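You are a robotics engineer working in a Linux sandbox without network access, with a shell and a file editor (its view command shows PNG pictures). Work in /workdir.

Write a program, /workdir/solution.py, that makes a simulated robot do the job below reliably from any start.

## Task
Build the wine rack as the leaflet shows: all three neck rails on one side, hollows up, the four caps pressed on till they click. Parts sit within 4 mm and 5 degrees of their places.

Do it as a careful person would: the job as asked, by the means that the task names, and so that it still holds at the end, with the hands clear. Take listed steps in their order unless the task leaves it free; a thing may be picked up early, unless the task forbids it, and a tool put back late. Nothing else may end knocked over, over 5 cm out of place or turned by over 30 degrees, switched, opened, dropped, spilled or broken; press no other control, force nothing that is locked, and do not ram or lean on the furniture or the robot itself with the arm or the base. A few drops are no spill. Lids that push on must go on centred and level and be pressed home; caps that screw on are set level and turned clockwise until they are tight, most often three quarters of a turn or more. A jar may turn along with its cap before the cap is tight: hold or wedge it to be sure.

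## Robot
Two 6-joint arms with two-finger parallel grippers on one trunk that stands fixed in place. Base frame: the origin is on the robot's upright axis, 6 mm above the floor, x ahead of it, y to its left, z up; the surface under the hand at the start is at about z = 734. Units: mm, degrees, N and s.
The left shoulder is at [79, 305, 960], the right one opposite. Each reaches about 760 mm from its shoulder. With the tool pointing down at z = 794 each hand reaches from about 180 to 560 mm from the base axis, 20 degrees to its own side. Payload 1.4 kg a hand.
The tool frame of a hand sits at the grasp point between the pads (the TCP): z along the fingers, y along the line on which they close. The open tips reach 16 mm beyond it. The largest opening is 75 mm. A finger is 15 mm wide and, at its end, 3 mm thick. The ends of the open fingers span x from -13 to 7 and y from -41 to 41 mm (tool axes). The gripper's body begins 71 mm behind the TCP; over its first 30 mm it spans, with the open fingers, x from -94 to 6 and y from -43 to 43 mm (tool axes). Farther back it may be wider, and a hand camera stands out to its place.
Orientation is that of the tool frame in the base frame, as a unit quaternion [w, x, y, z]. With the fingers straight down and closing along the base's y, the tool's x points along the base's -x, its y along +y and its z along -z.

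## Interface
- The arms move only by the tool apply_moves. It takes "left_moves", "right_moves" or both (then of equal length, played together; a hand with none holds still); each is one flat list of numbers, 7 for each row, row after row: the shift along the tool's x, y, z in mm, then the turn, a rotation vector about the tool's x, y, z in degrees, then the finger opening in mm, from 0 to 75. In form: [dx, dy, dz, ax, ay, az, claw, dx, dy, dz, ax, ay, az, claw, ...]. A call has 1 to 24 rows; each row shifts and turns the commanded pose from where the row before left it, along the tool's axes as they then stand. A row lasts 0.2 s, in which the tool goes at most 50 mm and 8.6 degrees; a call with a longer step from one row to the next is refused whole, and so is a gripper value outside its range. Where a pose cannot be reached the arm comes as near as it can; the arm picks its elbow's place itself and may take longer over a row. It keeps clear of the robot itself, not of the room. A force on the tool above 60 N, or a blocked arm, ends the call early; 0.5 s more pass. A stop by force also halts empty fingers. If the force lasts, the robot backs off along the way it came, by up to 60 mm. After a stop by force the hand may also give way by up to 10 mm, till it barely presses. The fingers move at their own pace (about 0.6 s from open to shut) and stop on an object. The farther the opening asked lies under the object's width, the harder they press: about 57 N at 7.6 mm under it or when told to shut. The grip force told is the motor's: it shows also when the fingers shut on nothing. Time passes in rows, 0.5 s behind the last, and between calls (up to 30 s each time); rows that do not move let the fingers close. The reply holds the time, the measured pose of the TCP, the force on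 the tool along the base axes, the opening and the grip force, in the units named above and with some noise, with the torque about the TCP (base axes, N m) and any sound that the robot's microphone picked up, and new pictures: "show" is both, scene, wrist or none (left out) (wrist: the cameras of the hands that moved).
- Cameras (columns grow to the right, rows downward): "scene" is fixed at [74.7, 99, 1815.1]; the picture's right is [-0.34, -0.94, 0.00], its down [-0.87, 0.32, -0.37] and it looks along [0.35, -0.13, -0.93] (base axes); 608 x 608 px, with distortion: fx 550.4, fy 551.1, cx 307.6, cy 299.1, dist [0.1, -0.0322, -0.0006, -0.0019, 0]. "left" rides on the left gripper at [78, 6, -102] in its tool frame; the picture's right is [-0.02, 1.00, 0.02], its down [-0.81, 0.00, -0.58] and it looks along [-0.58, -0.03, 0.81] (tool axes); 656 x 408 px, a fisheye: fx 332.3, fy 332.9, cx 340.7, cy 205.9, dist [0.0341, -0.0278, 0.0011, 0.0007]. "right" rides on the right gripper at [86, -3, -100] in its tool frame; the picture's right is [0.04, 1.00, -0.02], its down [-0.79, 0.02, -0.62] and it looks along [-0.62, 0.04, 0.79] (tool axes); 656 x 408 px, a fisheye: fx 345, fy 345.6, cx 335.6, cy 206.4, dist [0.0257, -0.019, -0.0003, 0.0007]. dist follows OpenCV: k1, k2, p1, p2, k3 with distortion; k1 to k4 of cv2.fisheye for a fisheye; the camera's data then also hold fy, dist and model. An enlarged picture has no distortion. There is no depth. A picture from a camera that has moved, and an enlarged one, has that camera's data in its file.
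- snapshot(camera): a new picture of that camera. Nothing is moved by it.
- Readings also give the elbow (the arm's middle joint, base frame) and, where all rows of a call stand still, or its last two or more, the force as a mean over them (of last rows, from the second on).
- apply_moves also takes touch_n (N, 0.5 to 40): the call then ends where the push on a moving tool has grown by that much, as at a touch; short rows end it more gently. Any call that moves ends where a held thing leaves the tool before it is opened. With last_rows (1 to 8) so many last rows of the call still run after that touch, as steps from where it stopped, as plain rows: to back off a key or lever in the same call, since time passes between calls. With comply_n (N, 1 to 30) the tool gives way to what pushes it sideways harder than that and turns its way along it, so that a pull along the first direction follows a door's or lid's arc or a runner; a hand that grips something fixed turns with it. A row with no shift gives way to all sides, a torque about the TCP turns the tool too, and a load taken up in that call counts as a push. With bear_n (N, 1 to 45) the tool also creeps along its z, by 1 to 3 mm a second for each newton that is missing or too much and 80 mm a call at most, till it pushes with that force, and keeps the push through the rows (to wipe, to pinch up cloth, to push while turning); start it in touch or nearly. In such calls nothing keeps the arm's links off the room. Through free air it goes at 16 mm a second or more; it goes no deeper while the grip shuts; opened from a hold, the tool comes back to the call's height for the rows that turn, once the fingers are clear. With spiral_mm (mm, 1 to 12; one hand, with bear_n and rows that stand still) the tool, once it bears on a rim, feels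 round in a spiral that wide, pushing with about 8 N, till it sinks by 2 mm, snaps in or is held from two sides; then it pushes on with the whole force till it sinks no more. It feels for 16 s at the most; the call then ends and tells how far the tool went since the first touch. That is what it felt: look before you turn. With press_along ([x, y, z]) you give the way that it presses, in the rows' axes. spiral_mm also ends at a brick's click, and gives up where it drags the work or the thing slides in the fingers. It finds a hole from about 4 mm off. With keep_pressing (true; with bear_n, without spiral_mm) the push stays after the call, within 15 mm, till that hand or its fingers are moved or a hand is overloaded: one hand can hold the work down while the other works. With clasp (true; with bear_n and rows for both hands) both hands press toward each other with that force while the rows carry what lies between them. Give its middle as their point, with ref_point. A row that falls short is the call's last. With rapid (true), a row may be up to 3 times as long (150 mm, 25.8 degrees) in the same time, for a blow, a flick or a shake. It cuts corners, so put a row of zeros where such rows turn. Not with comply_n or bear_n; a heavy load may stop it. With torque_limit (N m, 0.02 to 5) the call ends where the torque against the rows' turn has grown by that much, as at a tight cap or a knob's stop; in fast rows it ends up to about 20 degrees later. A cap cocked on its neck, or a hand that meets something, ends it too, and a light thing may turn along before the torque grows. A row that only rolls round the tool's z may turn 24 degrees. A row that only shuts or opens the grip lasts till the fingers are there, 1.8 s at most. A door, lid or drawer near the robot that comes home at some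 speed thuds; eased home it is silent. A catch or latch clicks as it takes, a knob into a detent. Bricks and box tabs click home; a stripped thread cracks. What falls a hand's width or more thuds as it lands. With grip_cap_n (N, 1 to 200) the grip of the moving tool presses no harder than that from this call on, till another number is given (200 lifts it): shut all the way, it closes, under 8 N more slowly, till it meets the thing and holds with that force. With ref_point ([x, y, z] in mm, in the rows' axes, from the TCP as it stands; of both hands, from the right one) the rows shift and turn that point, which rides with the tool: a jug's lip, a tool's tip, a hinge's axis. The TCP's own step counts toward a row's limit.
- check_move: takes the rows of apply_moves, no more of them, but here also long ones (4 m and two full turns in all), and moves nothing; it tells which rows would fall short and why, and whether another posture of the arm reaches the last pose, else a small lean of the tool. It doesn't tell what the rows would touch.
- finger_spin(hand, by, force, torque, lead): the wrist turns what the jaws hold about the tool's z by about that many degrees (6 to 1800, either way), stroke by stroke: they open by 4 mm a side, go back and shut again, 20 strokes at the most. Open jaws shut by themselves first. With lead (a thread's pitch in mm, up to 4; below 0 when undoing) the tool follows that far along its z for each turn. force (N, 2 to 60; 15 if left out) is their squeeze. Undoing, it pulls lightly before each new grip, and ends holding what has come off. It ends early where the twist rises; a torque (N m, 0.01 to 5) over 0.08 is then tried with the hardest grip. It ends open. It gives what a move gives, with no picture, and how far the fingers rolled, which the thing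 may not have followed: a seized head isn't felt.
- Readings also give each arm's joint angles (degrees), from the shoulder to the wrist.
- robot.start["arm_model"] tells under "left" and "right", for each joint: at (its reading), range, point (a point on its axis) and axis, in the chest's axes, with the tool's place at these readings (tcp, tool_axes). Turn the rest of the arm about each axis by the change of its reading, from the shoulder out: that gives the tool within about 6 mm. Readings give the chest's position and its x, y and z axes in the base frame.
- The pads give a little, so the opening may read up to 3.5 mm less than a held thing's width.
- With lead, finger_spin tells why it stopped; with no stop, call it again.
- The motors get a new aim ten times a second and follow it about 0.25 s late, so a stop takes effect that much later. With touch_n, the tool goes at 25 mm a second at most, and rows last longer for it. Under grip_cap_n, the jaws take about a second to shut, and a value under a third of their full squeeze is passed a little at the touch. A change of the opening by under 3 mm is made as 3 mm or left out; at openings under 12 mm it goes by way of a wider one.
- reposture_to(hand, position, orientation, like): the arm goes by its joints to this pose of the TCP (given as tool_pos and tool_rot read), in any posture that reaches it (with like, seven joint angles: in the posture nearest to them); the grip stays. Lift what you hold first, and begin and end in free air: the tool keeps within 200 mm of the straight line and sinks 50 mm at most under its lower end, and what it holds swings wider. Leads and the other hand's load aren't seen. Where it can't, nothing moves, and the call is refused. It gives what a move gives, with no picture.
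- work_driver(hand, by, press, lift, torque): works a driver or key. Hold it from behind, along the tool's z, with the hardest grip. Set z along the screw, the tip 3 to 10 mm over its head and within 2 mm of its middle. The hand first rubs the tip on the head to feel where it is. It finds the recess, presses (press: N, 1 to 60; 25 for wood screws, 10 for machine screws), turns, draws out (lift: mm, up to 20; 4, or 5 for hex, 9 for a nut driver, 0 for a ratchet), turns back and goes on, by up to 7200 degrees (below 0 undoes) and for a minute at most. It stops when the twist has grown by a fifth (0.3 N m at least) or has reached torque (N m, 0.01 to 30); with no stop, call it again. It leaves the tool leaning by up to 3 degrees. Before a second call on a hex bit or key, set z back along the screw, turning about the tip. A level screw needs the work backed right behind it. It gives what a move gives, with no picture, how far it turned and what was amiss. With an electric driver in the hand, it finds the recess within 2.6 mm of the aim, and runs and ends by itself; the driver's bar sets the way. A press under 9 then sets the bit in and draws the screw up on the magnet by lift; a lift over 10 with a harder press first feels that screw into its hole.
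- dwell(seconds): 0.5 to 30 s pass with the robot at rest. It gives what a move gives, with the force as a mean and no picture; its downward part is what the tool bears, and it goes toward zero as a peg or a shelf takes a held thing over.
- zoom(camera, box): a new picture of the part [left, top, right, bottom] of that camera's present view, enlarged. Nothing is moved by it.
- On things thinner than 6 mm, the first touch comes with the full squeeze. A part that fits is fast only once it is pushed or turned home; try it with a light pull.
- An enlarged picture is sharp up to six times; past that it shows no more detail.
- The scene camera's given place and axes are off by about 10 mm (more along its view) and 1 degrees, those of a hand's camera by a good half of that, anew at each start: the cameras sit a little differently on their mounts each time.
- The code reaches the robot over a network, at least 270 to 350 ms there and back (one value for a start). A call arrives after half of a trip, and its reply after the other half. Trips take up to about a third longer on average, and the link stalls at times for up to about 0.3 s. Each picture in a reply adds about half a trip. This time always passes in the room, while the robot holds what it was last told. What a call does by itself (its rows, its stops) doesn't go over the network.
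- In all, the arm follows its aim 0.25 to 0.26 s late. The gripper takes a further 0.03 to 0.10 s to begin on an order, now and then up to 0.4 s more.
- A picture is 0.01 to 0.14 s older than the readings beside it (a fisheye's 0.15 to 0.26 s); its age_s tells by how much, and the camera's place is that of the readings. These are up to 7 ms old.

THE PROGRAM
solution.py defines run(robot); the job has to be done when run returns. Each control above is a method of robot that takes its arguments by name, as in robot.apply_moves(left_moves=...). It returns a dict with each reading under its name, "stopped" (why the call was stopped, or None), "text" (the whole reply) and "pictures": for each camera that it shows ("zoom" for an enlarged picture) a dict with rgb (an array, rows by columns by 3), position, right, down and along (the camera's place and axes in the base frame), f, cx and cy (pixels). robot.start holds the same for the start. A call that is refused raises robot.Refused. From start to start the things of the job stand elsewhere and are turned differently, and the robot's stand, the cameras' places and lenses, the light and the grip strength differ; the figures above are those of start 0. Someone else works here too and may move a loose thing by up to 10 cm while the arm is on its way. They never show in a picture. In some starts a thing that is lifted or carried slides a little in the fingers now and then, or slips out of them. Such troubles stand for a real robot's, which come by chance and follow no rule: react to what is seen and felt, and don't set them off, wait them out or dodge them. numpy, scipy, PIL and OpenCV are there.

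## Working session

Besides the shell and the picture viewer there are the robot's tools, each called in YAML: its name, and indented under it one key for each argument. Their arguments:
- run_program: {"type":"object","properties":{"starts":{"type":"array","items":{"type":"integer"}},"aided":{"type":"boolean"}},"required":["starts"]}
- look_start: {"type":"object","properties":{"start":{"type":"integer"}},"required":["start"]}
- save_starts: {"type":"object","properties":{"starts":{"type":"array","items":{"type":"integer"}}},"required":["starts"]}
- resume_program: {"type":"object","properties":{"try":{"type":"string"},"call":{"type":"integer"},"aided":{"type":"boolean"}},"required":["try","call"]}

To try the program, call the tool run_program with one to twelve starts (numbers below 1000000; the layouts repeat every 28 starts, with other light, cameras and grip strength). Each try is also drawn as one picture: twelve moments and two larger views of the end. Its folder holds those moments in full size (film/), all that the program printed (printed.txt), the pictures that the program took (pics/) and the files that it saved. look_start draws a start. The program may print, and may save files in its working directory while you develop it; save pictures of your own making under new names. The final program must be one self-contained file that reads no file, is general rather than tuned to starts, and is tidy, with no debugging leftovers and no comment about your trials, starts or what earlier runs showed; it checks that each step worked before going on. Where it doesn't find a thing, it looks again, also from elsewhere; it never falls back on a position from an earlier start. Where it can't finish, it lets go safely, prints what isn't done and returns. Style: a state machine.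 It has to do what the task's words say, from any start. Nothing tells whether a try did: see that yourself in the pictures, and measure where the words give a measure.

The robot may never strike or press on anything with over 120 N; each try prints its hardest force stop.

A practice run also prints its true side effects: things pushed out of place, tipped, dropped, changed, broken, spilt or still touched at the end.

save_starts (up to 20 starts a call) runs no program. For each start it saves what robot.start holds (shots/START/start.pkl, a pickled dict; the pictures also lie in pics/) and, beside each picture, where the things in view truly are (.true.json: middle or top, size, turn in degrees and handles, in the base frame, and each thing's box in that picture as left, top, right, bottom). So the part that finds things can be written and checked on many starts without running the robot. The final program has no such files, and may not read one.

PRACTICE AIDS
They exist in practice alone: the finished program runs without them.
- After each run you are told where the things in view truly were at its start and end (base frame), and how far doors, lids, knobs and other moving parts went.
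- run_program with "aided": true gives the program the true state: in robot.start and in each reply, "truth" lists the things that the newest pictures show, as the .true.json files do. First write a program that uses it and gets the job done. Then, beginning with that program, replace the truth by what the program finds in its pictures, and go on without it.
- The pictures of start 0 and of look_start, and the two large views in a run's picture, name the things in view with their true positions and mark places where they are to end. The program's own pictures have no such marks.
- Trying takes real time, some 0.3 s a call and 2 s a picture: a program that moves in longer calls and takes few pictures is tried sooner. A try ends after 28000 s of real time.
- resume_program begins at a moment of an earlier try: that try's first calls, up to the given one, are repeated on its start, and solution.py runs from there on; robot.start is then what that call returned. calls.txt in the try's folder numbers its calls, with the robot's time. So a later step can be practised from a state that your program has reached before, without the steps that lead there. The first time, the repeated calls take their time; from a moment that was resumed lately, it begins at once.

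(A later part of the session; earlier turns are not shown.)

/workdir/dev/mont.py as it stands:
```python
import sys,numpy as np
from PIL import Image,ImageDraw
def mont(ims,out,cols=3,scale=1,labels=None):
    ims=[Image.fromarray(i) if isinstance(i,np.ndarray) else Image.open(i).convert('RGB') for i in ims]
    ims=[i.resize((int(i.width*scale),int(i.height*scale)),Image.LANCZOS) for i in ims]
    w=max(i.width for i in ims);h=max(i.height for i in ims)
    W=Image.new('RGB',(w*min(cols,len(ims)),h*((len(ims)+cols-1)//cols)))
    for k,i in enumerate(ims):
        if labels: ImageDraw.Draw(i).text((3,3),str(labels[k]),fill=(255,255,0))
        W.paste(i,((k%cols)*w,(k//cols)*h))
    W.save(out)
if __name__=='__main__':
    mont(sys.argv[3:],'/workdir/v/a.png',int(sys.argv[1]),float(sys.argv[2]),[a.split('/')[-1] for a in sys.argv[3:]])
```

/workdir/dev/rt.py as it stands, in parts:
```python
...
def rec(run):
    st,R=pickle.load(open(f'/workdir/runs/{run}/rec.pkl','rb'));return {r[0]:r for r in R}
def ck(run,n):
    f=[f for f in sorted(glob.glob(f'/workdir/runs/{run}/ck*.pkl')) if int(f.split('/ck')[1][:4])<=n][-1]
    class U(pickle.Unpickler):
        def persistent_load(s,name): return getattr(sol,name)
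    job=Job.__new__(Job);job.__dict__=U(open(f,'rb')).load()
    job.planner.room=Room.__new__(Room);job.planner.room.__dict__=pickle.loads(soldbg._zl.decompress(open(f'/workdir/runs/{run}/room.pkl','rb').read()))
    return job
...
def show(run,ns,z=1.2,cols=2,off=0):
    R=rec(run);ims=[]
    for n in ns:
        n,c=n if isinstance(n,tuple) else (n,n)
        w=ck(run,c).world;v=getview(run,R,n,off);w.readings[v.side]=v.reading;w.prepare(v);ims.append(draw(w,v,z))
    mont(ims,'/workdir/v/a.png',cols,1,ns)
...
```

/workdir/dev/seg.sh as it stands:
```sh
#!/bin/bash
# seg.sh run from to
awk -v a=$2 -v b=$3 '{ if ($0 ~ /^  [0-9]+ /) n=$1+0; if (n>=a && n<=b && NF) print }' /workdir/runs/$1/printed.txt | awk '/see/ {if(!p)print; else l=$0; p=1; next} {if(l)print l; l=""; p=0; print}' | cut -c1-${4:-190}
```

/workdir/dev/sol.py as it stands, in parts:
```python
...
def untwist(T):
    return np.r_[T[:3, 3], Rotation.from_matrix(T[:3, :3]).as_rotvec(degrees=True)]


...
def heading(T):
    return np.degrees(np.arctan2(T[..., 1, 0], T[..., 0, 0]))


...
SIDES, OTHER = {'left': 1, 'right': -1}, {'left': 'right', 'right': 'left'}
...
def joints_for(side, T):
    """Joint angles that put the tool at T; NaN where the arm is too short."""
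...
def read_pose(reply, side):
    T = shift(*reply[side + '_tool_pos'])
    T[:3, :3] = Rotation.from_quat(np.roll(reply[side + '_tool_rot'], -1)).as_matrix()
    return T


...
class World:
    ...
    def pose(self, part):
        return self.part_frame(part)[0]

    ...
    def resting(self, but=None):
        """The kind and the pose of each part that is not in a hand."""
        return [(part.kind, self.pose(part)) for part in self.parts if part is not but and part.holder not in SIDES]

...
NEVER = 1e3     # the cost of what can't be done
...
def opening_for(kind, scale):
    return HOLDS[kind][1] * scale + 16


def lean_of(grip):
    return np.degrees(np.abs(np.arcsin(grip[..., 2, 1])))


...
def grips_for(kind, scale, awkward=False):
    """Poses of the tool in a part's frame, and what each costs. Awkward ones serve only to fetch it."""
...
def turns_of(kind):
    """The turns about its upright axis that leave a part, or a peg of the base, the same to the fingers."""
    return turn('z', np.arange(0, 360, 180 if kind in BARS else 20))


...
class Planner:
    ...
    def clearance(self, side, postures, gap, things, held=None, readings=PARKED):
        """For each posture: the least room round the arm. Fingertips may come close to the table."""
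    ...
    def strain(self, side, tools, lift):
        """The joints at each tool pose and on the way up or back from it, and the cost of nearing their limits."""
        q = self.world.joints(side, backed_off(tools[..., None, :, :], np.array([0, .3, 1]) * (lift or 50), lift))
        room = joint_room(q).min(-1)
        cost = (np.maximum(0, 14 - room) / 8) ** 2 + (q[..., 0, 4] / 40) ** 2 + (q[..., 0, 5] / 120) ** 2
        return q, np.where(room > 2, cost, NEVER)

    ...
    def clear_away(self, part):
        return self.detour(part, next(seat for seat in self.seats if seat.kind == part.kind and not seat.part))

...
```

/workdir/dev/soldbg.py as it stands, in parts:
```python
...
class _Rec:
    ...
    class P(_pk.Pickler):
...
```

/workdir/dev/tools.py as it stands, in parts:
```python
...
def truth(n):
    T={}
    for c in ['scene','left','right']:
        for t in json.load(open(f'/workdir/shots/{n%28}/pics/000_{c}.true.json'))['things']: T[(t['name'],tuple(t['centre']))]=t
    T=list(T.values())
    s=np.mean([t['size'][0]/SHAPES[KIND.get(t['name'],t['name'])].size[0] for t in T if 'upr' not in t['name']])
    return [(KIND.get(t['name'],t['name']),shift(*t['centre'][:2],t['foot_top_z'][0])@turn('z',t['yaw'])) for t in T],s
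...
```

View /workdir/runs/025_start156/film.png

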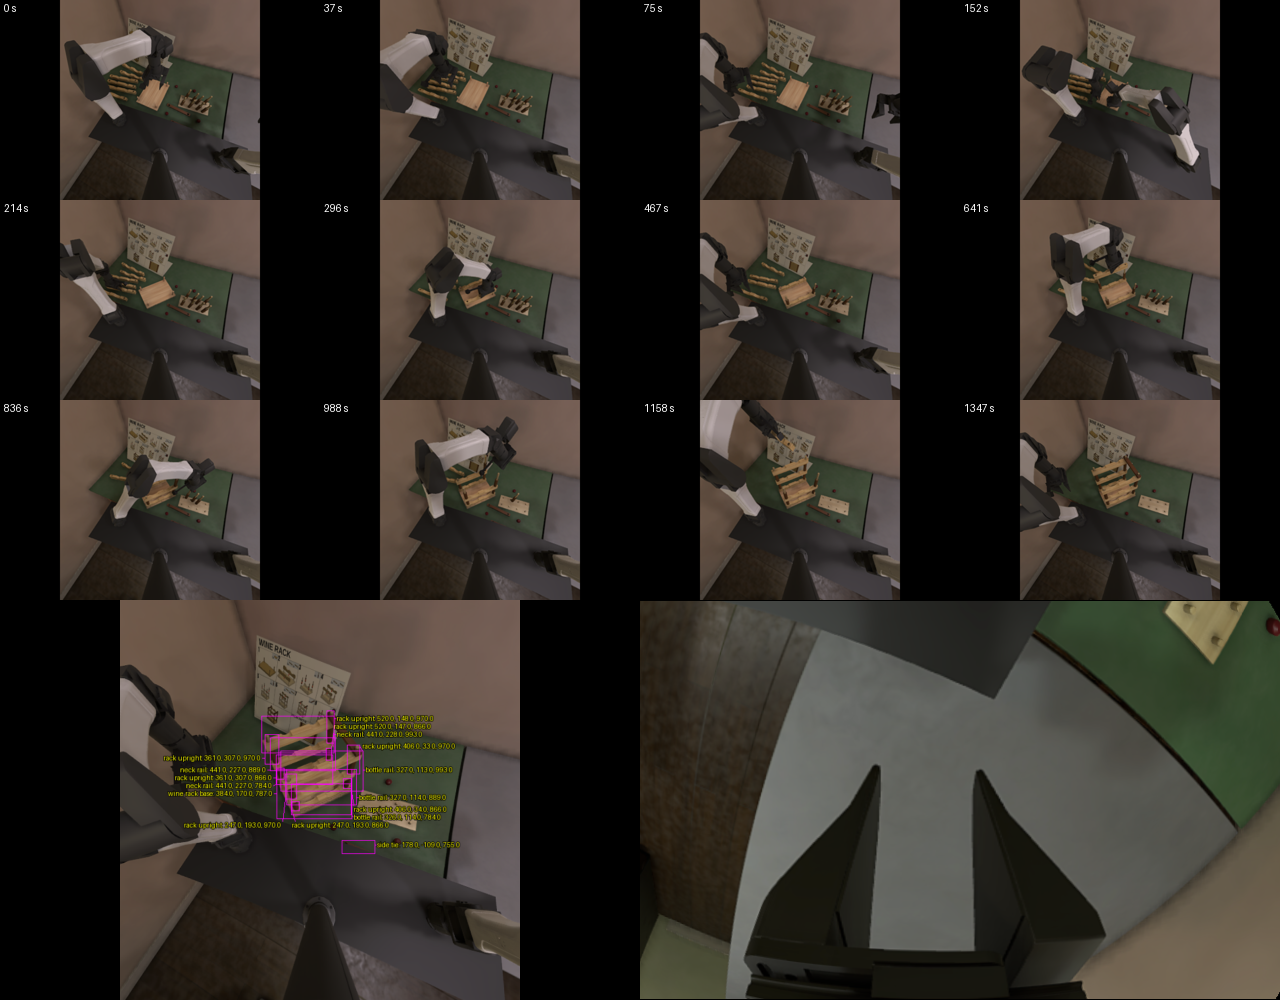

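```bash
cd /workdir/dev; cat t14.py; cat > t39.py <<'E'
from rt import *
for n in (66,504):
    j=ck('025_start156',n);w=j.world;P=j.planner
    part=[p for p in w.parts if p.kind=='side tie' and w.pose(p)[0,3]<200][0]
    print(untwist(w.pose(part)),w.scale,w.table)
    grips,price=grips_for('side tie',w.scale,True);things=w.resting(but=part)
    for side in SIDES:
        turns=turns_of('side tie')
        q,cost=P.strain(side,w.pose(part)[None][:,None,None]@turns@grips[:,None],None)
        ok=cost<NEVER
        room=P.clearance(side,q[ok].reshape(-1,6),opening_for('side tie',w.scale),things).reshape(-1,3)
        idx=np.argwhere(ok)
        print(side,len(grips),ok.sum(),'leans',np.unique(lean_of(grips).round()))
        for i in np.argsort(-room.min(1))[:6]:
            g=grips[idx[i][1]];print('  tilt',round(np.degrees(np.arcsin(-g[2,0]))),'lean',round(np.degrees(np.arcsin(g[2,1]))),g[:3,3],idx[i][2],room[i],cost[ok][i],q[ok][i,0])
    print(P.clear_away(part))
E
python t39.py
```

```text
from tools import *
def tiltof(g): return round(np.degrees(np.arcsin(np.clip(-g[2,0],-1,1)))),round(np.degrees(np.arcsin(g[2,1]))),round(g[0,3])
for n in map(int,sys.argv[1:]):
  try:
    w,room=pickle.load(open(f'world{n}.pkl','rb'));pl=Planner(w,room,leaflet());t=time.time();log=[]
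    for h in SIDES: w.moved(h,PARKED[h])
    def sethand(h,T): w.readings[h]=links_at(h,w.joints(h,T))[6]
    def do(e):
        k=e.part.kind;T=w.pose(e.part)@e.grip;o=opening_for(k,w.scale);lift=pl.seat_lift(e.seat) if e.spot is None else 12
        log.append(f"{'' if e.spot is None else '~'}{k[0]}{e.side[0].upper()}{e.cost:.0f}:{str(tiltof(e.grip)[0])+'*'*int(abs(e.grip[0,3])>20) if e.spot is None else tiltof(e.grip)}")
        g=squared(k,e.grip)
        a=pl.way(e.side,backed_off(T,50,k in BY_PEG),o);sethand(e.side,shift(z=40 if k in UPRIGHTS else 12)@T);w.attach(e.part,e.side,inv(g))
        goal=(pl.seat_pose(e.seat) if e.spot is None else e.spot)@e.turn
        b=pl.way(e.side,shift(z=lift)@goal@g,o-15,e.part);sethand(e.side,goal@g)
        if e.spot is None: w.attach(e.part,w.parts[0],e.seat.anchor@e.turn);e.seat.part=e.part
        else: w.lay(e.part,goal,0)
        pl.way(e.side,w.hand_frame(e.side,PARKED[e.side])[0],o);w.readings[e.side]=PARKED[e.side]
    pl.plan_slide();m=pl.slide;B=w.pose(w.parts[0]);log.append(f'{time.time()-t:.0f}s')
    if m:
        log.append(f'move {B[:2,3].round()} {heading(B)%180:.0f} -> {m.sweep[-1][:2,3].round()} {heading(m.sweep[-1])%180:.0f}');B=m.sweep[-1]
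        for p in m.blockers: do(pl.clear_away(p))
        w.lay(w.parts[0],B,0);pl.slide=None
    log.append('|')
    while not all(s.part for s in pl.seats):
        do(pl.next_errand())
        if len(log)>45: raise Trouble('loop')
    print(n,round(time.time()-t),' '.join(log),flush=True)
  except Exception as ex:
    import traceback
    pickle.dump(pl,open(f'/tmp/fail{n}.pkl','wb'))
    print(n,' '.join(log),'EXC',repr(ex),[f.lineno for f in traceback.extract_tb(ex.__traceback__)],flush=True)
[ 180.35 -110.11  750.66    0.      0.     85.29] 1.0036280888326963 750.6570993006329
left 300 185 leans [ 0.  8. 16.]
  tilt 19 lean -16 [-67.21   4.3   22.02] 1 [-2.38  0.07  4.57] 0.40896896053334303 [-61.71  35.34 108.6   27.75  23.85  27.75]
  tilt 24 lean -16 [-67.96   4.29  21.98] 1 [-2.43 -0.04  4.43] 0.48600348345225347 [-60.46  32.77 114.23  20.33  26.4   26.96]
  tilt 14 lean -16 [-66.42   4.28  21.95] 1 [-2.48 -0.01  4.65] 0.3404301054318558 [-62.94  38.32 102.76  34.92  21.34  28.33]
  tilt 29 lean -16 [-68.66   4.24  21.8 ] 1 [-2.62 -0.32  4.52] 0.5712604119770222 [-59.19  30.65 119.66  12.55  28.97  25.92]
  tilt 33 lean -16 [-69.32   4.15  21.51] 1 [-2.96 -0.78  4.28] 0.6640389732572656 [-57.92  29.06 124.9    4.32  31.55  24.6 ]
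  tilt 38 lean -16 [-69.92   4.03  21.09] 1 [-3.45 -1.42  3.28] 0.7630724060892374 [-56.66  28.1  129.93  -4.5   34.1   22.93]
right 300 271 leans [ 0.  8. 16.]
  tilt -14 lean 16 [63.21 -4.21 21.7 ] 0 [-5.32 -2.87  2.78] 0.0852583759729828 [ 62.82  45.6   96.89  58.01  -7.89 -25.83]
  tilt -10 lean 16 [62.33 -4.17 21.58] 0 [-5.38 -2.93  2.55] 0.10780966424396271 [ 61.66  41.55 102.37  52.25  -9.82 -26.17]
  tilt -5 lean 16 [61.44 -4.1  21.34] 0 [-5.59 -3.18  2.2 ] 0.13614961781421367 [ 60.44  37.69 107.75  46.45 -11.84 -26.45]
  tilt 0 lean 16 [60.56 -4.   20.98] 0 [-5.95 -3.61  1.75] 0.17101277418637542 [ 59.16  34.04 113.03  40.58 -13.95 -26.66]
  tilt 5 lean 16 [59.7  -4.13 21.42] 0 [-6.19 -3.96  1.48] 0.2133091094312417 [ 57.76  30.49 118.14  34.82 -16.16 -26.83]
  tilt -19 lean 16 [64.09 -4.21 21.7 ] 0 [-6.26 -4.26  1.36] 0.06981486282863662 [ 63.92  49.82  91.29  63.76  -6.05 -25.44]
None
[ 180.41 -110.16  750.5     0.      0.     85.26] 1.0039733227256178 750.4980963836559
left 300 185 leans [ 0.  8. 16.]
  tilt 19 lean -16 [-67.23   4.3   22.03] 1 [-2.8  -0.37  3.75] 0.42111171608035264 [-61.67  35.39 108.45  27.87  24.27  27.63]
  tilt 14 lean -16 [-66.44   4.28  21.95] 1 [-2.84 -0.39  3.89] 0.35045909007038656 [-62.91  38.36 102.61  35.03  21.73  28.2 ]
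  tilt 24 lean -16 [-67.98   4.29  21.98] 1 [-2.86 -0.48  3.52] 0.5004118914721365 [-60.41  32.82 114.08  20.46  26.84  26.84]
  tilt 29 lean -16 [-68.68   4.24  21.8 ] 1 [-3.02 -0.73  3.45] 0.5880375490244755 [-59.14  30.7  119.51  12.71  29.44  25.81]
  tilt 33 lean -16 [-69.34   4.15  21.51] 1 [-3.31 -1.14  3.54] 0.6832189234102922 [-57.87  29.11 124.75   4.49  32.04  24.48]
  tilt 38 lean -16 [-69.95   4.03  21.09] 1 [-3.78 -1.76  2.91] 0.7845962357206306 [-56.6   28.15 129.77  -4.32  34.6   22.82]
right 300 271 leans [ 0.  8. 16.]
  tilt -14 lean 16 [63.23 -4.21 21.7 ] 0 [-4.79 -2.41 -4.12] 0.08665037711074874 [ 62.77  45.66  96.62  58.19  -7.99 -25.94]
  tilt -10 lean 16 [62.35 -4.17 21.58] 0 [-4.86 -2.48  2.7 ] 0.10975388943938844 [ 61.61  41.6  102.13  52.41  -9.94 -26.29]
  tilt -5 lean 16 [61.46 -4.1  21.34] 0 [-5.08 -2.74  2.32] 0.13879636280946456 [ 60.38  37.73 107.53  46.59 -11.98 -26.58]
  tilt 0 lean 16 [60.59 -4.   20.98] 0 [-5.45 -3.19  1.84] 0.17453289765291868 [ 59.09  34.07 112.83  40.7  -14.12 -26.81]
  tilt 5 lean 16 [59.72 -4.13 21.42] 0 [-5.69 -3.54  1.52] 0.21788994190556965 [ 57.69  30.51 117.96  34.92 -16.36 -26.99]
  tilt -19 lean 16 [64.11 -4.21 21.7 ] 0 [-5.76 -3.84 -4.62] 0.0738716857009183 [ 63.87  49.9   90.99  63.96  -6.14 -25.53]
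None
```

```bash
cd /workdir; dev/seg.sh 025_start144 120 147 160; echo ......; dev/seg.sh 025_start144 222 236 160; echo ......;  dev/seg.sh 025_start144 688 707 160
```

```text
  120 l4 gap24.4 F[-1.8 3.7 3.9] goal[-0.4 -0.4 1.7 0.0 0.1 -0.0] 
RELEASE #120 done 0 t504 
  121 l3 gap24.4 F[-2.0 4.0 1.0] goal[0.6 -0.8 2.7 -0.1 -0.0 -0.1] 
  122 l4 gap42.4 F[-0.8 1.8 0.9] goal[0.8 -0.5 2.8 -0.3 0.0 0.0] 
WITHDRAW #122 done 0 t506 
  123 l5 gap42.4 F[2.9 -6.0 -2.0] grip[6.4 -0.2 -24.3 0.2 0.0 -0.3] 
  124 l2 gap42.4 F[1.6 -3.7 -1.5] grip[6.7 -0.3 -24.3 0.2 0.0 -0.3] 
    see base(0,0.80)[0.5 0.4 0.2 -0.1 0.0 0.1] cap(100,0.88)[1.8 -1.4 0.8 -0.1 -0.0 0.2] low: s1.0091
CHOOSE #124 done 0 t510 
REACH #124 done 0 t517 left cap cost 4 tilt 40 lean 0 at [-6.9 2.5 18.6] from [672.2 92.4 737.2] to spot [343.1 -259.2 737.2]
  125 l21 gap42.4 F[-6.7 4.1 -1.4] grip[65.4 -115.6 -232.7 10.1 14.7 17.8] 
  126 l21 gap42.4 F[-6.5 2.4 1.4] grip[1.7 0.5 -50.6 -0.2 0.3 -0.2] 
  127 l2 gap42.4 F[-4.3 1.5 0.7] grip[1.8 0.5 -50.7 -0.2 0.3 -0.3] 
    see base(0,0.80)[0.1 0.2 -1.0 0.1 0.0 0.0] cap(87,0.94)[-0.0 -0.7 -1.2 0.1 0.0 0.0] low: s1.0094
GRASP #127 done 0 t537 
  128 l4 gap42.4 F[-2.9 0.9 1.4] grip[-1.4 -0.0 -35.5 0.0 -0.2 -0.1] 
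  129 l2 gap42.4 F[-0.8 -0.0 1.1] grip[-1.3 -0.0 -35.4 0.0 -0.2 -0.1] 
    see base(0,0.80)[0.2 -0.2 0.4 0.0 0.0 0.0] cap(96,0.92)[1.3 -1.7 0.4 0.0 0.0 0.1] low: s1.0094
  130 l6 gap42.4 F[-10.2 3.8 1.7] grip[-4.8 1.4 -4.0 -0.0 -0.4 0.1] 
  131 l3 gap42.4 F[-2.7 1.1 0.5] grip[-2.5 -0.4 -3.2 0.0 -0.0 0.1] 
  132 l3 gap42.4 F[1.6 -1.1 1.1] grip[1.1 0.8 -1.2 0.0 0.2 -0.0] 
  133 l3 gap42.4 F[-8.5 3.3 1.6] grip[-1.0 0.4 0.3 -0.0 -0.0 0.0] 
  134 l4 gap22.7 F[-5.0 1.5 1.6] grip[-1.6 -0.0 0.3 -0.1 0.1 -0.1] 
  135 l4 gap22.7 F[0.0 -0.4 -2.7] goal[47.2 477.7 5.8 -0.1 0.4 42.6] 
  136 l2 gap22.7 F[0.6 -0.6 -1.9] goal[47.2 477.7 5.8 -0.1 0.4 42.6] 
    see base(0,0.80)[0.1 0.3 0.1 0.0 0.0 -0.1] cap(99,0.30)[0.4 -0.3 3.5 -0.3 -0.5 -0.0] low: c18(99,0.30) s1.0095
    see base(0,0.80)[-0.0 0.0 0.0 0.0 0.0 -0.0] cap(96,0.81)[5.5 -2.0 4.4 1.7 5.0 -0.0] low: s1.0094
CARRY #136 done 0 t553 
  137 l17 gap22.5 F[-7.9 3.9 -2.8] goal[-91.5 371.7 128.4 0.4 33.0 36.3] 
  138 l17 gap22.5 F[-1.4 0.9 -0.6] goal[-141.4 110.3 81.7 11.1 34.6 4.3] 
  139 l17 gap22.5 F[-0.9 2.2 1.1] goal[0.7 1.8 10.3 0.1 0.1 0.2] 
  140 l2 gap22.5 F[-1.4 3.2 0.7] goal[0.7 1.7 10.4 0.1 0.1 0.2] 
    see base(0,0.80)[-2.1 1.1 -1.0 0.1 0.0 -0.0] cap(95,0.88)[1.4 -0.5 -0.1 -0.7 -1.1 0.0] low: s1.0097
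SET_DOWN #140 done 0 t580 
  141 l5 gap22.5 F[0.1 0.8 0.4] goal[0.5 -1.6 7.1 -0.2 -0.3 -0.2] 
  142 l4 gap22.5 F[-0.0 0.7 1.2] goal[0.5 -0.2 4.7 0.0 -0.1 0.0] 
  143 l5 gap0.0 F[0.0 -0.7 3.9] goal[-0.6 -0.5 0.3 -0.2 -0.2 -0.1] stopped in row 5 (left hand): the held thing left the tool; the commanded pose is now the mea
TROUBLE stopped in row 5 (left hand): the held thing left the tool; the commanded pose is now the measured one ['set_down', 'move', 'send']
Trouble: stopped in row 5 (left hand): the held thing left the tool; the commanded pose is now the measured one.
RECOVER #143 done 0 t586 
  144 l3 gap0.0 F[-0.4 0.6 1.5] goal[-0.6 -0.4 0.2 -0.2 -0.1 0.1] 
  145 r3 gap38.2 F[0.1 -2.0 1.3] 
  146 l4 gap42.2 F[-1.8 5.5 2.7] goal[-0.6 1.9 0.5 0.5 -0.1 0.1] 
CHOOSE #146 done 0 t590 
SEARCH #146 done 0 t590 
  147 l24 gap42.2 F[4.9 -4.9 0.6] 
......
  222 l3 gap21.8 F[2.9 -2.7 0.2] goal[0.5 0.6 -0.1 0.0 -0.3 -0.0] 
  223 l4 gap37.8 F[2.7 -2.2 -0.8] goal[0.1 1.4 -0.3 0.2 -0.3 -0.0] 
WITHDRAW #223 done 1 t789 
  224 l5 gap37.8 F[0.3 -0.3 -1.4] 
  225 l2 gap37.8 F[-0.2 -0.1 -1.4] 
    see base(1300,0.95)[0.3 0.1 0.5 0.1 -0.0 -0.1] neck rail(790,0.94)[0.3 0.1 -0.1 0.1 -0.1 -0.2] low: s1.0108
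CHOOSE #225 done 1 t792 
REACH #225 done 1 t795 left bottle rail cost 10 tilt 44 lean -8 at [-5.1 -0.1 19.4] from [628.0 566.6 736.6] to spot [303.5 558.9 736.6]
  226 l21 gap37.8 F[6.7 -0.7 -0.6] grip[159.6 9.9 -237.7 11.8 20.2 31.7] 
  227 l21 gap37.8 F[-8.6 -1.7 1.2] grip[-3.2 -4.0 -51.0 0.0 -0.2 -0.2] 
  228 l2 gap37.8 F[-6.6 -1.4 0.9] grip[-3.2 -4.1 -51.0 0.0 -0.2 -0.2] 
    see base(0,0.80)[-0.5 -0.9 -0.6 -0.2 -0.0 -0.2] bottle rail(462,0.17)[-2.1 -0.6 -1.8 -0.1 0.2 -1.0] low: b4(266,0.24) b5(416,0.20) b6(462,0.17) s1.0111
    see base(0,0.80)[0.8 -4.4 1.9 -0.6 -0.4 -0.5] bottle rail(643,0.73)[-4.3 -16.4 0.7 -0.6 0.4 -0.8] low: n3(60,0.41) b4(275,0.31) b5(418,0.32) s1.0111
GRASP #228 done 1 t805 
  229 l4 gap37.8 F[-10.3 -1.6 1.1] grip[0.5 -1.4 -49.2 0.1 -0.2 -0.0] 
  230 l4 gap37.8 F[-1.6 -0.8 0.3] grip[1.2 -3.4 -37.0 -0.1 -0.0 -0.1] 
  231 l3 gap37.8 F[3.1 0.1 -0.7] grip[1.2 -2.9 -35.4 0.3 0.2 0.2] 
  232 l2 gap37.8 F[3.5 0.3 -1.0] grip[1.3 -2.9 -35.5 0.3 0.2 0.2] 
    see base(0,0.80)[-0.3 -1.0 0.3 -0.0 -0.0 -0.1] bottle rail(532,0.07)[-1.6 -3.3 0.4 -0.0 -0.0 0.6] low: b4(158,0.41) b5(365,0.11) b6(532,0.07) s1.0111
    see base(0,0.80)[-0.0 -0.1 2.3 0.0 0.1 0.1] bottle rail(588,0.16)[23.5 -4.4 1.8 0.1 -0.0 8.4] low: b4(157,0.23) b5(362,0.20) b6(588,0.16) s1.0110
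TROUBLE a pose is out of reach ['grasp', 'straddle', 'steer', 'move', 'reading_at']
Trouble: a pose is out of reach.
RECOVER #232 done 1 t812 
  233 l3 gap37.8 F[3.9 0.1 -1.6] grip[1.5 6.4 -31.7 -0.1 0.2 -0.4] 
  234 r3 gap42.6 F[0.2 -0.4 0.6] 
CHOOSE #234 done 1 t816 
REACH #234 done 1 t819 left bottle rail cost 14 tilt -24 lean 16 at [2.5 1.2 24.5] from [646.8 562.2 736.1] to spot [286.7 421.0 736.1]
  235 l19 gap37.8 F[12.8 3.3 -1.0] grip[-4.6 -37.3 -59.3 -6.1 10.3 -87.7] 
  236 l18 gap37.8 F[7.7 1.8 -1.3] grip[-1.7 3.6 -50.3 0.4 0.2 -0.2] 
......
  688 l5 gap38.2 F[-2.9 -0.2 -1.1] 
  689 l2 gap38.2 F[1.5 -0.1 0.9] 
    see base(2798,0.96)[0.5 1.2 0.1 0.0 0.0 0.2] side tie(747,0.97)[-1.4 0.8 0.4 -0.1 0.0 0.1] low: s1.0137
CHOOSE #689 done 15 t2262 
REACH #689 done 15 t2262 left side tie cost 2 tilt 20 lean 0 at [5.0 -0.0 19.6] from [233.4 -227.1 736.3] to seat [263.4 155.6 999.8]
  690 l18 gap38.2 F[-1.4 0.0 -2.7] grip[118.3 182.5 -408.8 -13.4 -41.4 -139.4] 
  691 l18 gap38.2 F[-2.5 3.9 -1.5] grip[21.7 101.6 -225.1 -13.3 -15.7 -67.8] 
  692 l17 gap38.2 F[-1.2 3.4 0.4] grip[2.3 -1.9 -49.1 -0.3 0.6 -0.3] 
  693 l2 gap38.2 F[-0.1 0.6 0.8] grip[2.3 -1.9 -49.1 -0.3 0.6 -0.3] 
    see base(0,0.80)[0.6 -0.1 0.4 -0.0 -0.0 0.0] side tie(546,0.95)[0.2 -0.9 0.4 -0.0 0.0 0.1] low: s1.0137
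GRASP #693 done 15 t2274 
  694 l3 gap38.2 F[-3.0 6.8 0.5] grip[-0.2 0.3 -49.8 0.1 -0.3 0.1] 
  695 l4 gap38.2 F[-1.5 5.5 1.1] grip[1.7 0.6 -35.1 0.3 -0.0 0.1] 
  696 l3 gap38.2 F[-2.5 6.9 -0.2] grip[-0.4 0.6 -35.5 -0.3 -0.0 0.1] 
  697 l6 gap38.2 F[-2.5 8.7 2.2] grip[-3.7 -0.1 -6.7 -0.1 -0.1 -0.1] 
  698 l3 gap38.2 F[2.2 -5.5 7.3] grip[-3.2 0.1 -5.6 -0.1 -0.1 -0.1] 
  699 l3 gap38.2 F[1.5 -4.5 12.2] grip[-2.0 0.4 -4.6 -0.2 -0.0 -0.1] 
  700 l3 gap38.0 F[-0.8 1.9 17.6] grip[-1.0 1.0 -3.5 0.0 0.2 -0.2] 
  701 l3 gap38.0 F[-0.7 1.9 19.0] grip[-1.0 0.9 -3.2 0.0 0.2 -0.2] 
  702 l3 gap38.0 F[-0.1 0.2 21.7] grip[-0.8 0.3 -2.5 -0.3 -0.1 -0.0] 
TROUBLE something holds up the left hand ['grasp', 'straddle', 'steer', 'check_free']
Trouble: something holds up the left hand.
RECOVER #702 done 15 t2287 
  703 l5 gap38.2 F[-2.9 6.7 6.9] grip[-2.3 0.7 -5.3 -0.5 -0.2 0.0] 
  704 r3 gap27.9 F[-0.4 1.6 -0.5] 
CHOOSE #704 done 15 t2290 
REACH #704 done 15 t2290 left side tie cost 2 tilt 25 lean 0 at [5.7 -0.0 19.5] from [233.4 -226.9 736.2] to seat [263.4 155.6 999.8]
  705 l13 gap38.2 F[2.4 -7.9 -1.2] grip[4.2 -1.5 -46.7 0.1 0.4 -0.3] 
  706 l2 gap38.2 F[1.7 -5.5 -0.4] grip[4.1 -1.4 -46.8 0.1 0.4 -0.3] 
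    see base(0,0.80)[1.0 0.4 0.4 -0.1 -0.0 0.2] side tie(505,0.35)[0.7 -6.4 0.6 -0.1 0.0 -0.0] low: s15(505,0.35) s1.0137
    see base(0,0.80)[1.1 0.5 0.5 -0.1 -0.2 0.2] side tie(471,0.67)[-12.8 -29.0 0.6 -0.2 0.0 0.4] low: s1.0137
CHOOSE #706 done 15 t2296 
SEARCH #706 done 15 t2296 
  707 l23 gap38.2 F[4.8 -5.2 3.5] 
```

```bash
cd /workdir/dev; cat tools.py | head -40; python -c "
from rt import *
show('025_start144',[(129,127),(136,127),(228,225),(232,228)],1.2)
"; grep -A5 '^  232 ' ../runs/025_start144/printed.txt | cut -c1-170; grep -A5 '^  228 ' ../runs/025_start144/printed.txt | cut -c1-170
```

```text
import os
os.environ['OMP_NUM_THREADS']=os.environ['OPENBLAS_NUM_THREADS']='1'
from sol import *
import pickle,json,time,sys
from mont import mont
np.set_printoptions(suppress=True,precision=2,linewidth=200)
KIND={'wine rack base':'base','rack upright':'lower upright'}
def truth(n):
    T={}
    for c in ['scene','left','right']:
        for t in json.load(open(f'/workdir/shots/{n%28}/pics/000_{c}.true.json'))['things']: T[(t['name'],tuple(t['centre']))]=t
    T=list(T.values())
    s=np.mean([t['size'][0]/SHAPES[KIND.get(t['name'],t['name'])].size[0] for t in T if 'upr' not in t['name']])
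    return [(KIND.get(t['name'],t['name']),shift(*t['centre'][:2],t['foot_top_z'][0])@turn('z',t['yaw'])) for t in T],s
def drawo(rgb,uv,d,z=1.5,gamma=.7):
    im=cv2.resize((255*(rgb/255.)**gamma).astype(np.uint8),None,fx=z,fy=z,interpolation=cv2.INTER_CUBIC)
    for u,t in zip(uv,d):
        a,b=((u-t*.7+.5)*z-.5)*16,((u+t*.7+.5)*z-.5)*16
        cv2.line(im,tuple(a.astype(int)),tuple(b.astype(int)),(0,255,255),1,cv2.LINE_AA,4)
    return im
def draw(w,v,z=1.5):
    o=w.outline(v);return drawo(v.rgb,o.uv,o.direction,z)
def load(path):
    st,D=pickle.load(open(f'/workdir/runs/{path}/data.pkl','rb'))
    return st,[View(d[0],d[1]['pictures'][d[0]],d[1]) for d in D if d[0] in d[1]['pictures']]
COL={'base':(200,160,60),'neck rail':(255,120,120),'bottle rail':(255,200,120),'lower upright':(255,255,255),'upper upright':(255,255,0),'side tie':(120,200,255),'cap':(255,0,255)}
def topdown(w,room,ghosts=(),z=1.6,pts=None):
    im=(np.dstack([(room.tall<0)*.5,(room.rim>0)*.25,(room.holder<0)*.7])*255).astype(np.uint8)
    im=cv2.resize(im,None,fx=z,fy=z,interpolation=cv2.INTER_NEAREST)
    P=lambda p:(((np.asarray(p)[...,:2]-MAP[0,0])/CELL+.5)*z)[...,::-1].round().astype(np.int32)
    for things,g in(([(p.kind,w.pose(p)) for p in w.parts],0),(ghosts,1)):
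        for k,T in things:
            b=carry(T,SHAPES[k].box*w.scale)[[0,2,6,4]]
            cv2.polylines(im,[P(b)],True,(0,255,0) if g else COL[k],1)
    cv2.polylines(im,[P([(60,-458),(156,-458),(156,458),(60,458)])],False,(128,128,128))
    if pts is not None:
        for p in P(pts): cv2.circle(im,tuple(map(int,p)),1,(255,255,0),-1)
    return np.ascontiguousarray(im[:int(250*z),int(30*z):int(490*z)][::-1,::-1])
  232 l2 gap37.8 F[3.5 0.3 -1.0] grip[1.3 -2.9 -35.5 0.3 0.2 0.2] 
    see base(0,0.80)[-0.3 -1.0 0.3 -0.0 -0.0 -0.1] bottle rail(532,0.07)[-1.6 -3.3 0.4 -0.0 -0.0 0.6] low: b4(158,0.41) b5(365,0.11) b6(532,0.07) s1.0111
    see base(0,0.80)[0.9 1.2 0.8 0.1 0.1 0.1] bottle rail(520,0.28)[7.6 -7.0 0.9 0.1 -0.1 -1.7] low: b4(162,0.29) b5(360,0.16) b6(520,0.28) s1.0112
    see base(0,0.80)[1.6 0.6 2.6 -0.1 -0.2 0.0] bottle rail(534,0.62)[-2.4 -8.9 3.2 -0.2 0.0 -0.6] low: b4(163,0.35) b5(379,0.26) s1.0111
    see base(0,0.80)[-0.0 -0.1 2.3 0.0 0.1 0.1] bottle rail(588,0.16)[23.5 -4.4 1.8 0.1 -0.0 8.4] low: b4(157,0.23) b5(362,0.20) b6(588,0.16) s1.0110
TROUBLE a pose is out of reach ['grasp', 'straddle', 'steer', 'move', 'reading_at']
  228 l2 gap37.8 F[-6.6 -1.4 0.9] grip[-3.2 -4.1 -51.0 0.0 -0.2 -0.2] 
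    see base(0,0.80)[-0.5 -0.9 -0.6 -0.2 -0.0 -0.2] bottle rail(462,0.17)[-2.1 -0.6 -1.8 -0.1 0.2 -1.0] low: b4(266,0.24) b5(416,0.20) b6(462,0.17) s1.0111
    see base(0,0.80)[-0.2 -3.9 2.1 -0.6 -0.4 -0.5] bottle rail(639,0.75)[-3.9 -16.5 0.5 -0.5 0.5 -0.7] low: b4(268,0.21) b5(414,0.35) s1.0110
    see base(0,0.80)[2.4 -4.9 0.1 -0.3 -0.5 -0.4] bottle rail(633,0.73)[-4.5 -16.3 1.3 -0.6 0.1 -0.7] low: n3(60,0.39) b4(275,0.36) b5(422,0.35) s1.0112
    see base(0,0.80)[0.8 -4.4 1.9 -0.6 -0.4 -0.5] bottle rail(643,0.73)[-4.3 -16.4 0.7 -0.6 0.4 -0.8] low: n3(60,0.41) b4(275,0.31) b5(418,0.32) s1.0111
GRASP #228 done 1 t805 
```

View /workdir/v/a.png

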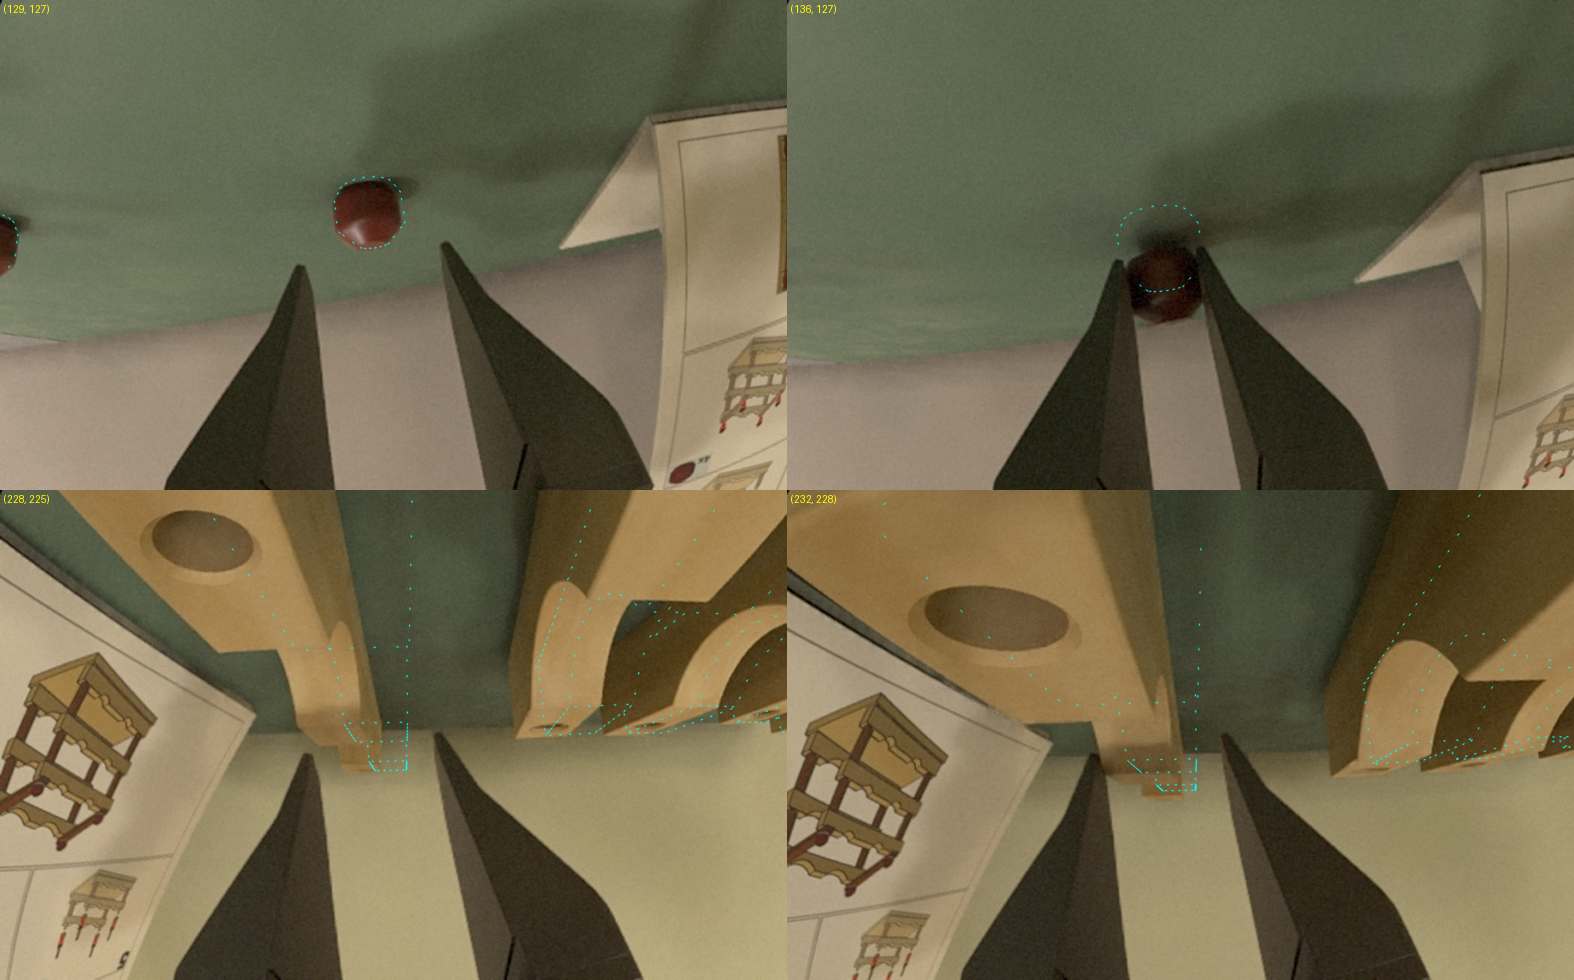

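```bash
cd /workdir/dev; cat > t40.py <<'E'
from rt import *
T,s=truth(144)
for n in (37,225,228,234,237,262):
    w=ck('025_start144',n).world
    print(n,round(w.table,1),[ (w.pose(p)[:2,3].round(1).tolist(),round(heading(w.pose(p))%180,1)) for p in w.parts[:7]])
print([(t[:2,3].tolist(),round(heading(t)%180)) for k,t in T if 'rail' in k or k=='base'])
R=rec('025_start144')
for n in (228,232,237): print(R[n][3]['left_joint angles'],joints_for('left',read_pose(R[n][3],'left')))
E
python t40.py; ./seg.sh 025_start144 235 252 170
```

```text
37 739.9 [([401.8, 185.2], np.float64(177.1)), ([367.0, 485.5], np.float64(78.5)), ([290.0, 461.7], np.float64(80.0)), ([436.4, 447.9], np.float64(80.7)), ([484.8, 462.6], np.float64(79.3)), ([551.6, 455.0], np.float64(91.6)), ([627.3, 564.7], np.float64(81.7))]
225 736.6 [([375.1, 170.6], np.float64(8.4)), ([366.7, 487.3], np.float64(78.5)), ([387.0, 90.6], np.float64(8.3)), ([436.4, 449.5], np.float64(80.7)), ([485.0, 464.3], np.float64(79.3)), ([552.0, 456.6], np.float64(91.6)), ([628.0, 566.6], np.float64(81.7))]
228 736.2 [([375.1, 170.7], np.float64(8.4)), ([366.7, 487.4], np.float64(78.5)), ([386.9, 90.6], np.float64(8.3)), ([436.4, 449.6], np.float64(80.7)), ([485.0, 464.3], np.float64(79.3)), ([552.1, 456.6], np.float64(91.6)), ([639.8, 566.7], np.float64(81.5))]
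234 736.1 [([375.1, 170.7], np.float64(8.4)), ([366.7, 487.4], np.float64(78.5)), ([386.9, 90.6], np.float64(8.3)), ([436.4, 449.6], np.float64(80.7)), ([485.0, 464.4], np.float64(79.3)), ([552.1, 456.6], np.float64(91.6)), ([646.8, 562.2], np.float64(80.9))]
237 736.0 [([375.1, 170.7], np.float64(8.4)), ([366.7, 487.5], np.float64(78.5)), ([386.9, 90.6], np.float64(8.3)), ([436.4, 449.6], np.float64(80.7)), ([485.0, 464.4], np.float64(79.3)), ([552.1, 456.7], np.float64(91.6)), ([638.8, 562.8], np.float64(81.1))]
262 736.1 [([375.0, 170.6], np.float64(8.4)), ([366.7, 487.5], np.float64(78.5)), ([386.9, 90.6], np.float64(8.3)), ([436.4, 449.6], np.float64(80.7)), ([485.0, 464.3], np.float64(79.3)), ([552.1, 456.7], np.float64(91.6)), ([285.6, 427.2], np.float64(82.5))]
[([421.0, 178.0], 176), ([314.0, 458.0], 79), ([510.0, 455.0], 78), ([392.0, 481.0], 77), ([577.0, 446.0], 90), ([461.0, 441.0], 80), ([656.0, 555.0], 81)]
[-14.2, 68.7, 0.0, 45.2, 32.5, 127.8, 62.7] [ 14.2   68.73  45.06  32.63 -37.87 -62.73]
[-14.5, 76.9, 0.0, 31.6, 37.4, 126.4, 61.9] [ 14.47  76.9   31.57  37.32 -36.5  -61.81]
[-13.6, 68.0, 0.0, 48.2, 34.2, 107.1, -110.8] [ 13.58  68.09  47.95  34.42 -17.14 110.85]
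  235 l19 gap37.8 F[12.8 3.3 -1.0] grip[-4.6 -37.3 -59.3 -6.1 10.3 -87.7] 
  236 l18 gap37.8 F[7.7 1.8 -1.3] grip[-1.7 3.6 -50.3 0.4 0.2 -0.2] 
  237 l2 gap37.8 F[6.3 1.4 -1.4] grip[-2.1 3.2 -50.7 0.5 0.2 -0.3] 
    see base(0,0.80)[-0.6 -1.7 -0.5 0.0 0.0 -0.0] bottle rail(973,0.52)[-2.3 5.0 -0.5 0.0 -0.0 0.0] low: n3(124,0.29) b4(413,0.34) b5(402,0.24) s1.0108
    see base(0,0.80)[1.3 -2.3 2.6 -0.0 0.1 -0.1] bottle rail(972,0.72)[-2.9 5.5 2.1 0.1 0.0 -0.0] low: n3(116,0.24) b4(444,0.35) b5(402,0.42) s1.0112
GRASP #237 done 1 t830 
  238 l4 gap37.8 F[-4.2 -1.4 1.1] grip[0.1 5.8 -38.3 -0.1 0.3 -0.1] 
  239 l3 gap37.8 F[3.2 -0.1 0.7] grip[0.2 4.8 -35.4 -0.4 -0.3 -0.0] 
  240 l2 gap37.8 F[1.1 -0.1 0.5] grip[0.0 4.9 -35.5 -0.4 -0.3 -0.0] 
    see base(0,0.80)[0.2 1.2 0.0 0.0 0.0 0.2] bottle rail(982,0.64)[2.2 2.1 0.1 0.0 -0.0 0.2] low: b4(314,0.39) b5(405,0.44) s1.0112
    see base(0,0.80)[-1.4 -1.2 0.2 0.0 0.0 0.1] bottle rail(982,0.64)[2.1 2.1 0.1 0.1 -0.0 0.1] low: b4(327,0.40) b5(381,0.45) s1.0112
  241 l3 gap37.8 F[-3.4 -0.9 0.7] grip[-0.5 3.7 -29.8 -0.0 -0.1 0.2] 
  242 l4 gap37.8 F[-8.9 -2.5 1.5] grip[-0.2 4.3 -18.3 0.0 -0.1 -0.1] 
  243 l3 gap37.8 F[5.0 1.2 -0.8] grip[-1.7 1.0 -15.5 0.1 0.1 -0.0] 
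  244 l3 gap37.8 F[-1.1 -0.5 -0.5] grip[0.1 2.2 -16.8 0.1 0.1 -0.1] 
  245 l4 gap37.8 F[-7.4 -2.8 1.9] grip[4.0 2.3 -7.0 -0.3 0.2 0.0] 
  246 l3 gap37.8 F[-10.5 -3.2 2.6] grip[2.5 3.5 -3.5 -0.2 -0.0 0.1] 
  247 l3 gap37.8 F[7.0 1.6 -0.9] grip[2.3 2.3 -2.4 -0.2 -0.0 0.1] 
  248 l3 gap37.8 F[9.6 2.5 -1.2] grip[1.1 0.8 -2.9 0.0 -0.0 0.0] 
  249 l4 gap31.7 F[7.6 1.6 -0.8] grip[1.6 1.4 -2.9 -0.3 0.1 0.1] 
  250 l3 gap31.7 F[-8.3 -2.3 2.4] grip[0.4 2.0 -2.3 -0.1 0.0 -0.1] 
  251 l3 gap31.7 F[0.3 -0.2 1.6] grip[0.7 0.8 -0.3 -0.2 0.1 -0.1] 
  252 l3 gap31.7 F[-7.3 -1.9 1.9] grip[-0.1 -0.1 0.3 0.3 -0.2 0.1] 
```

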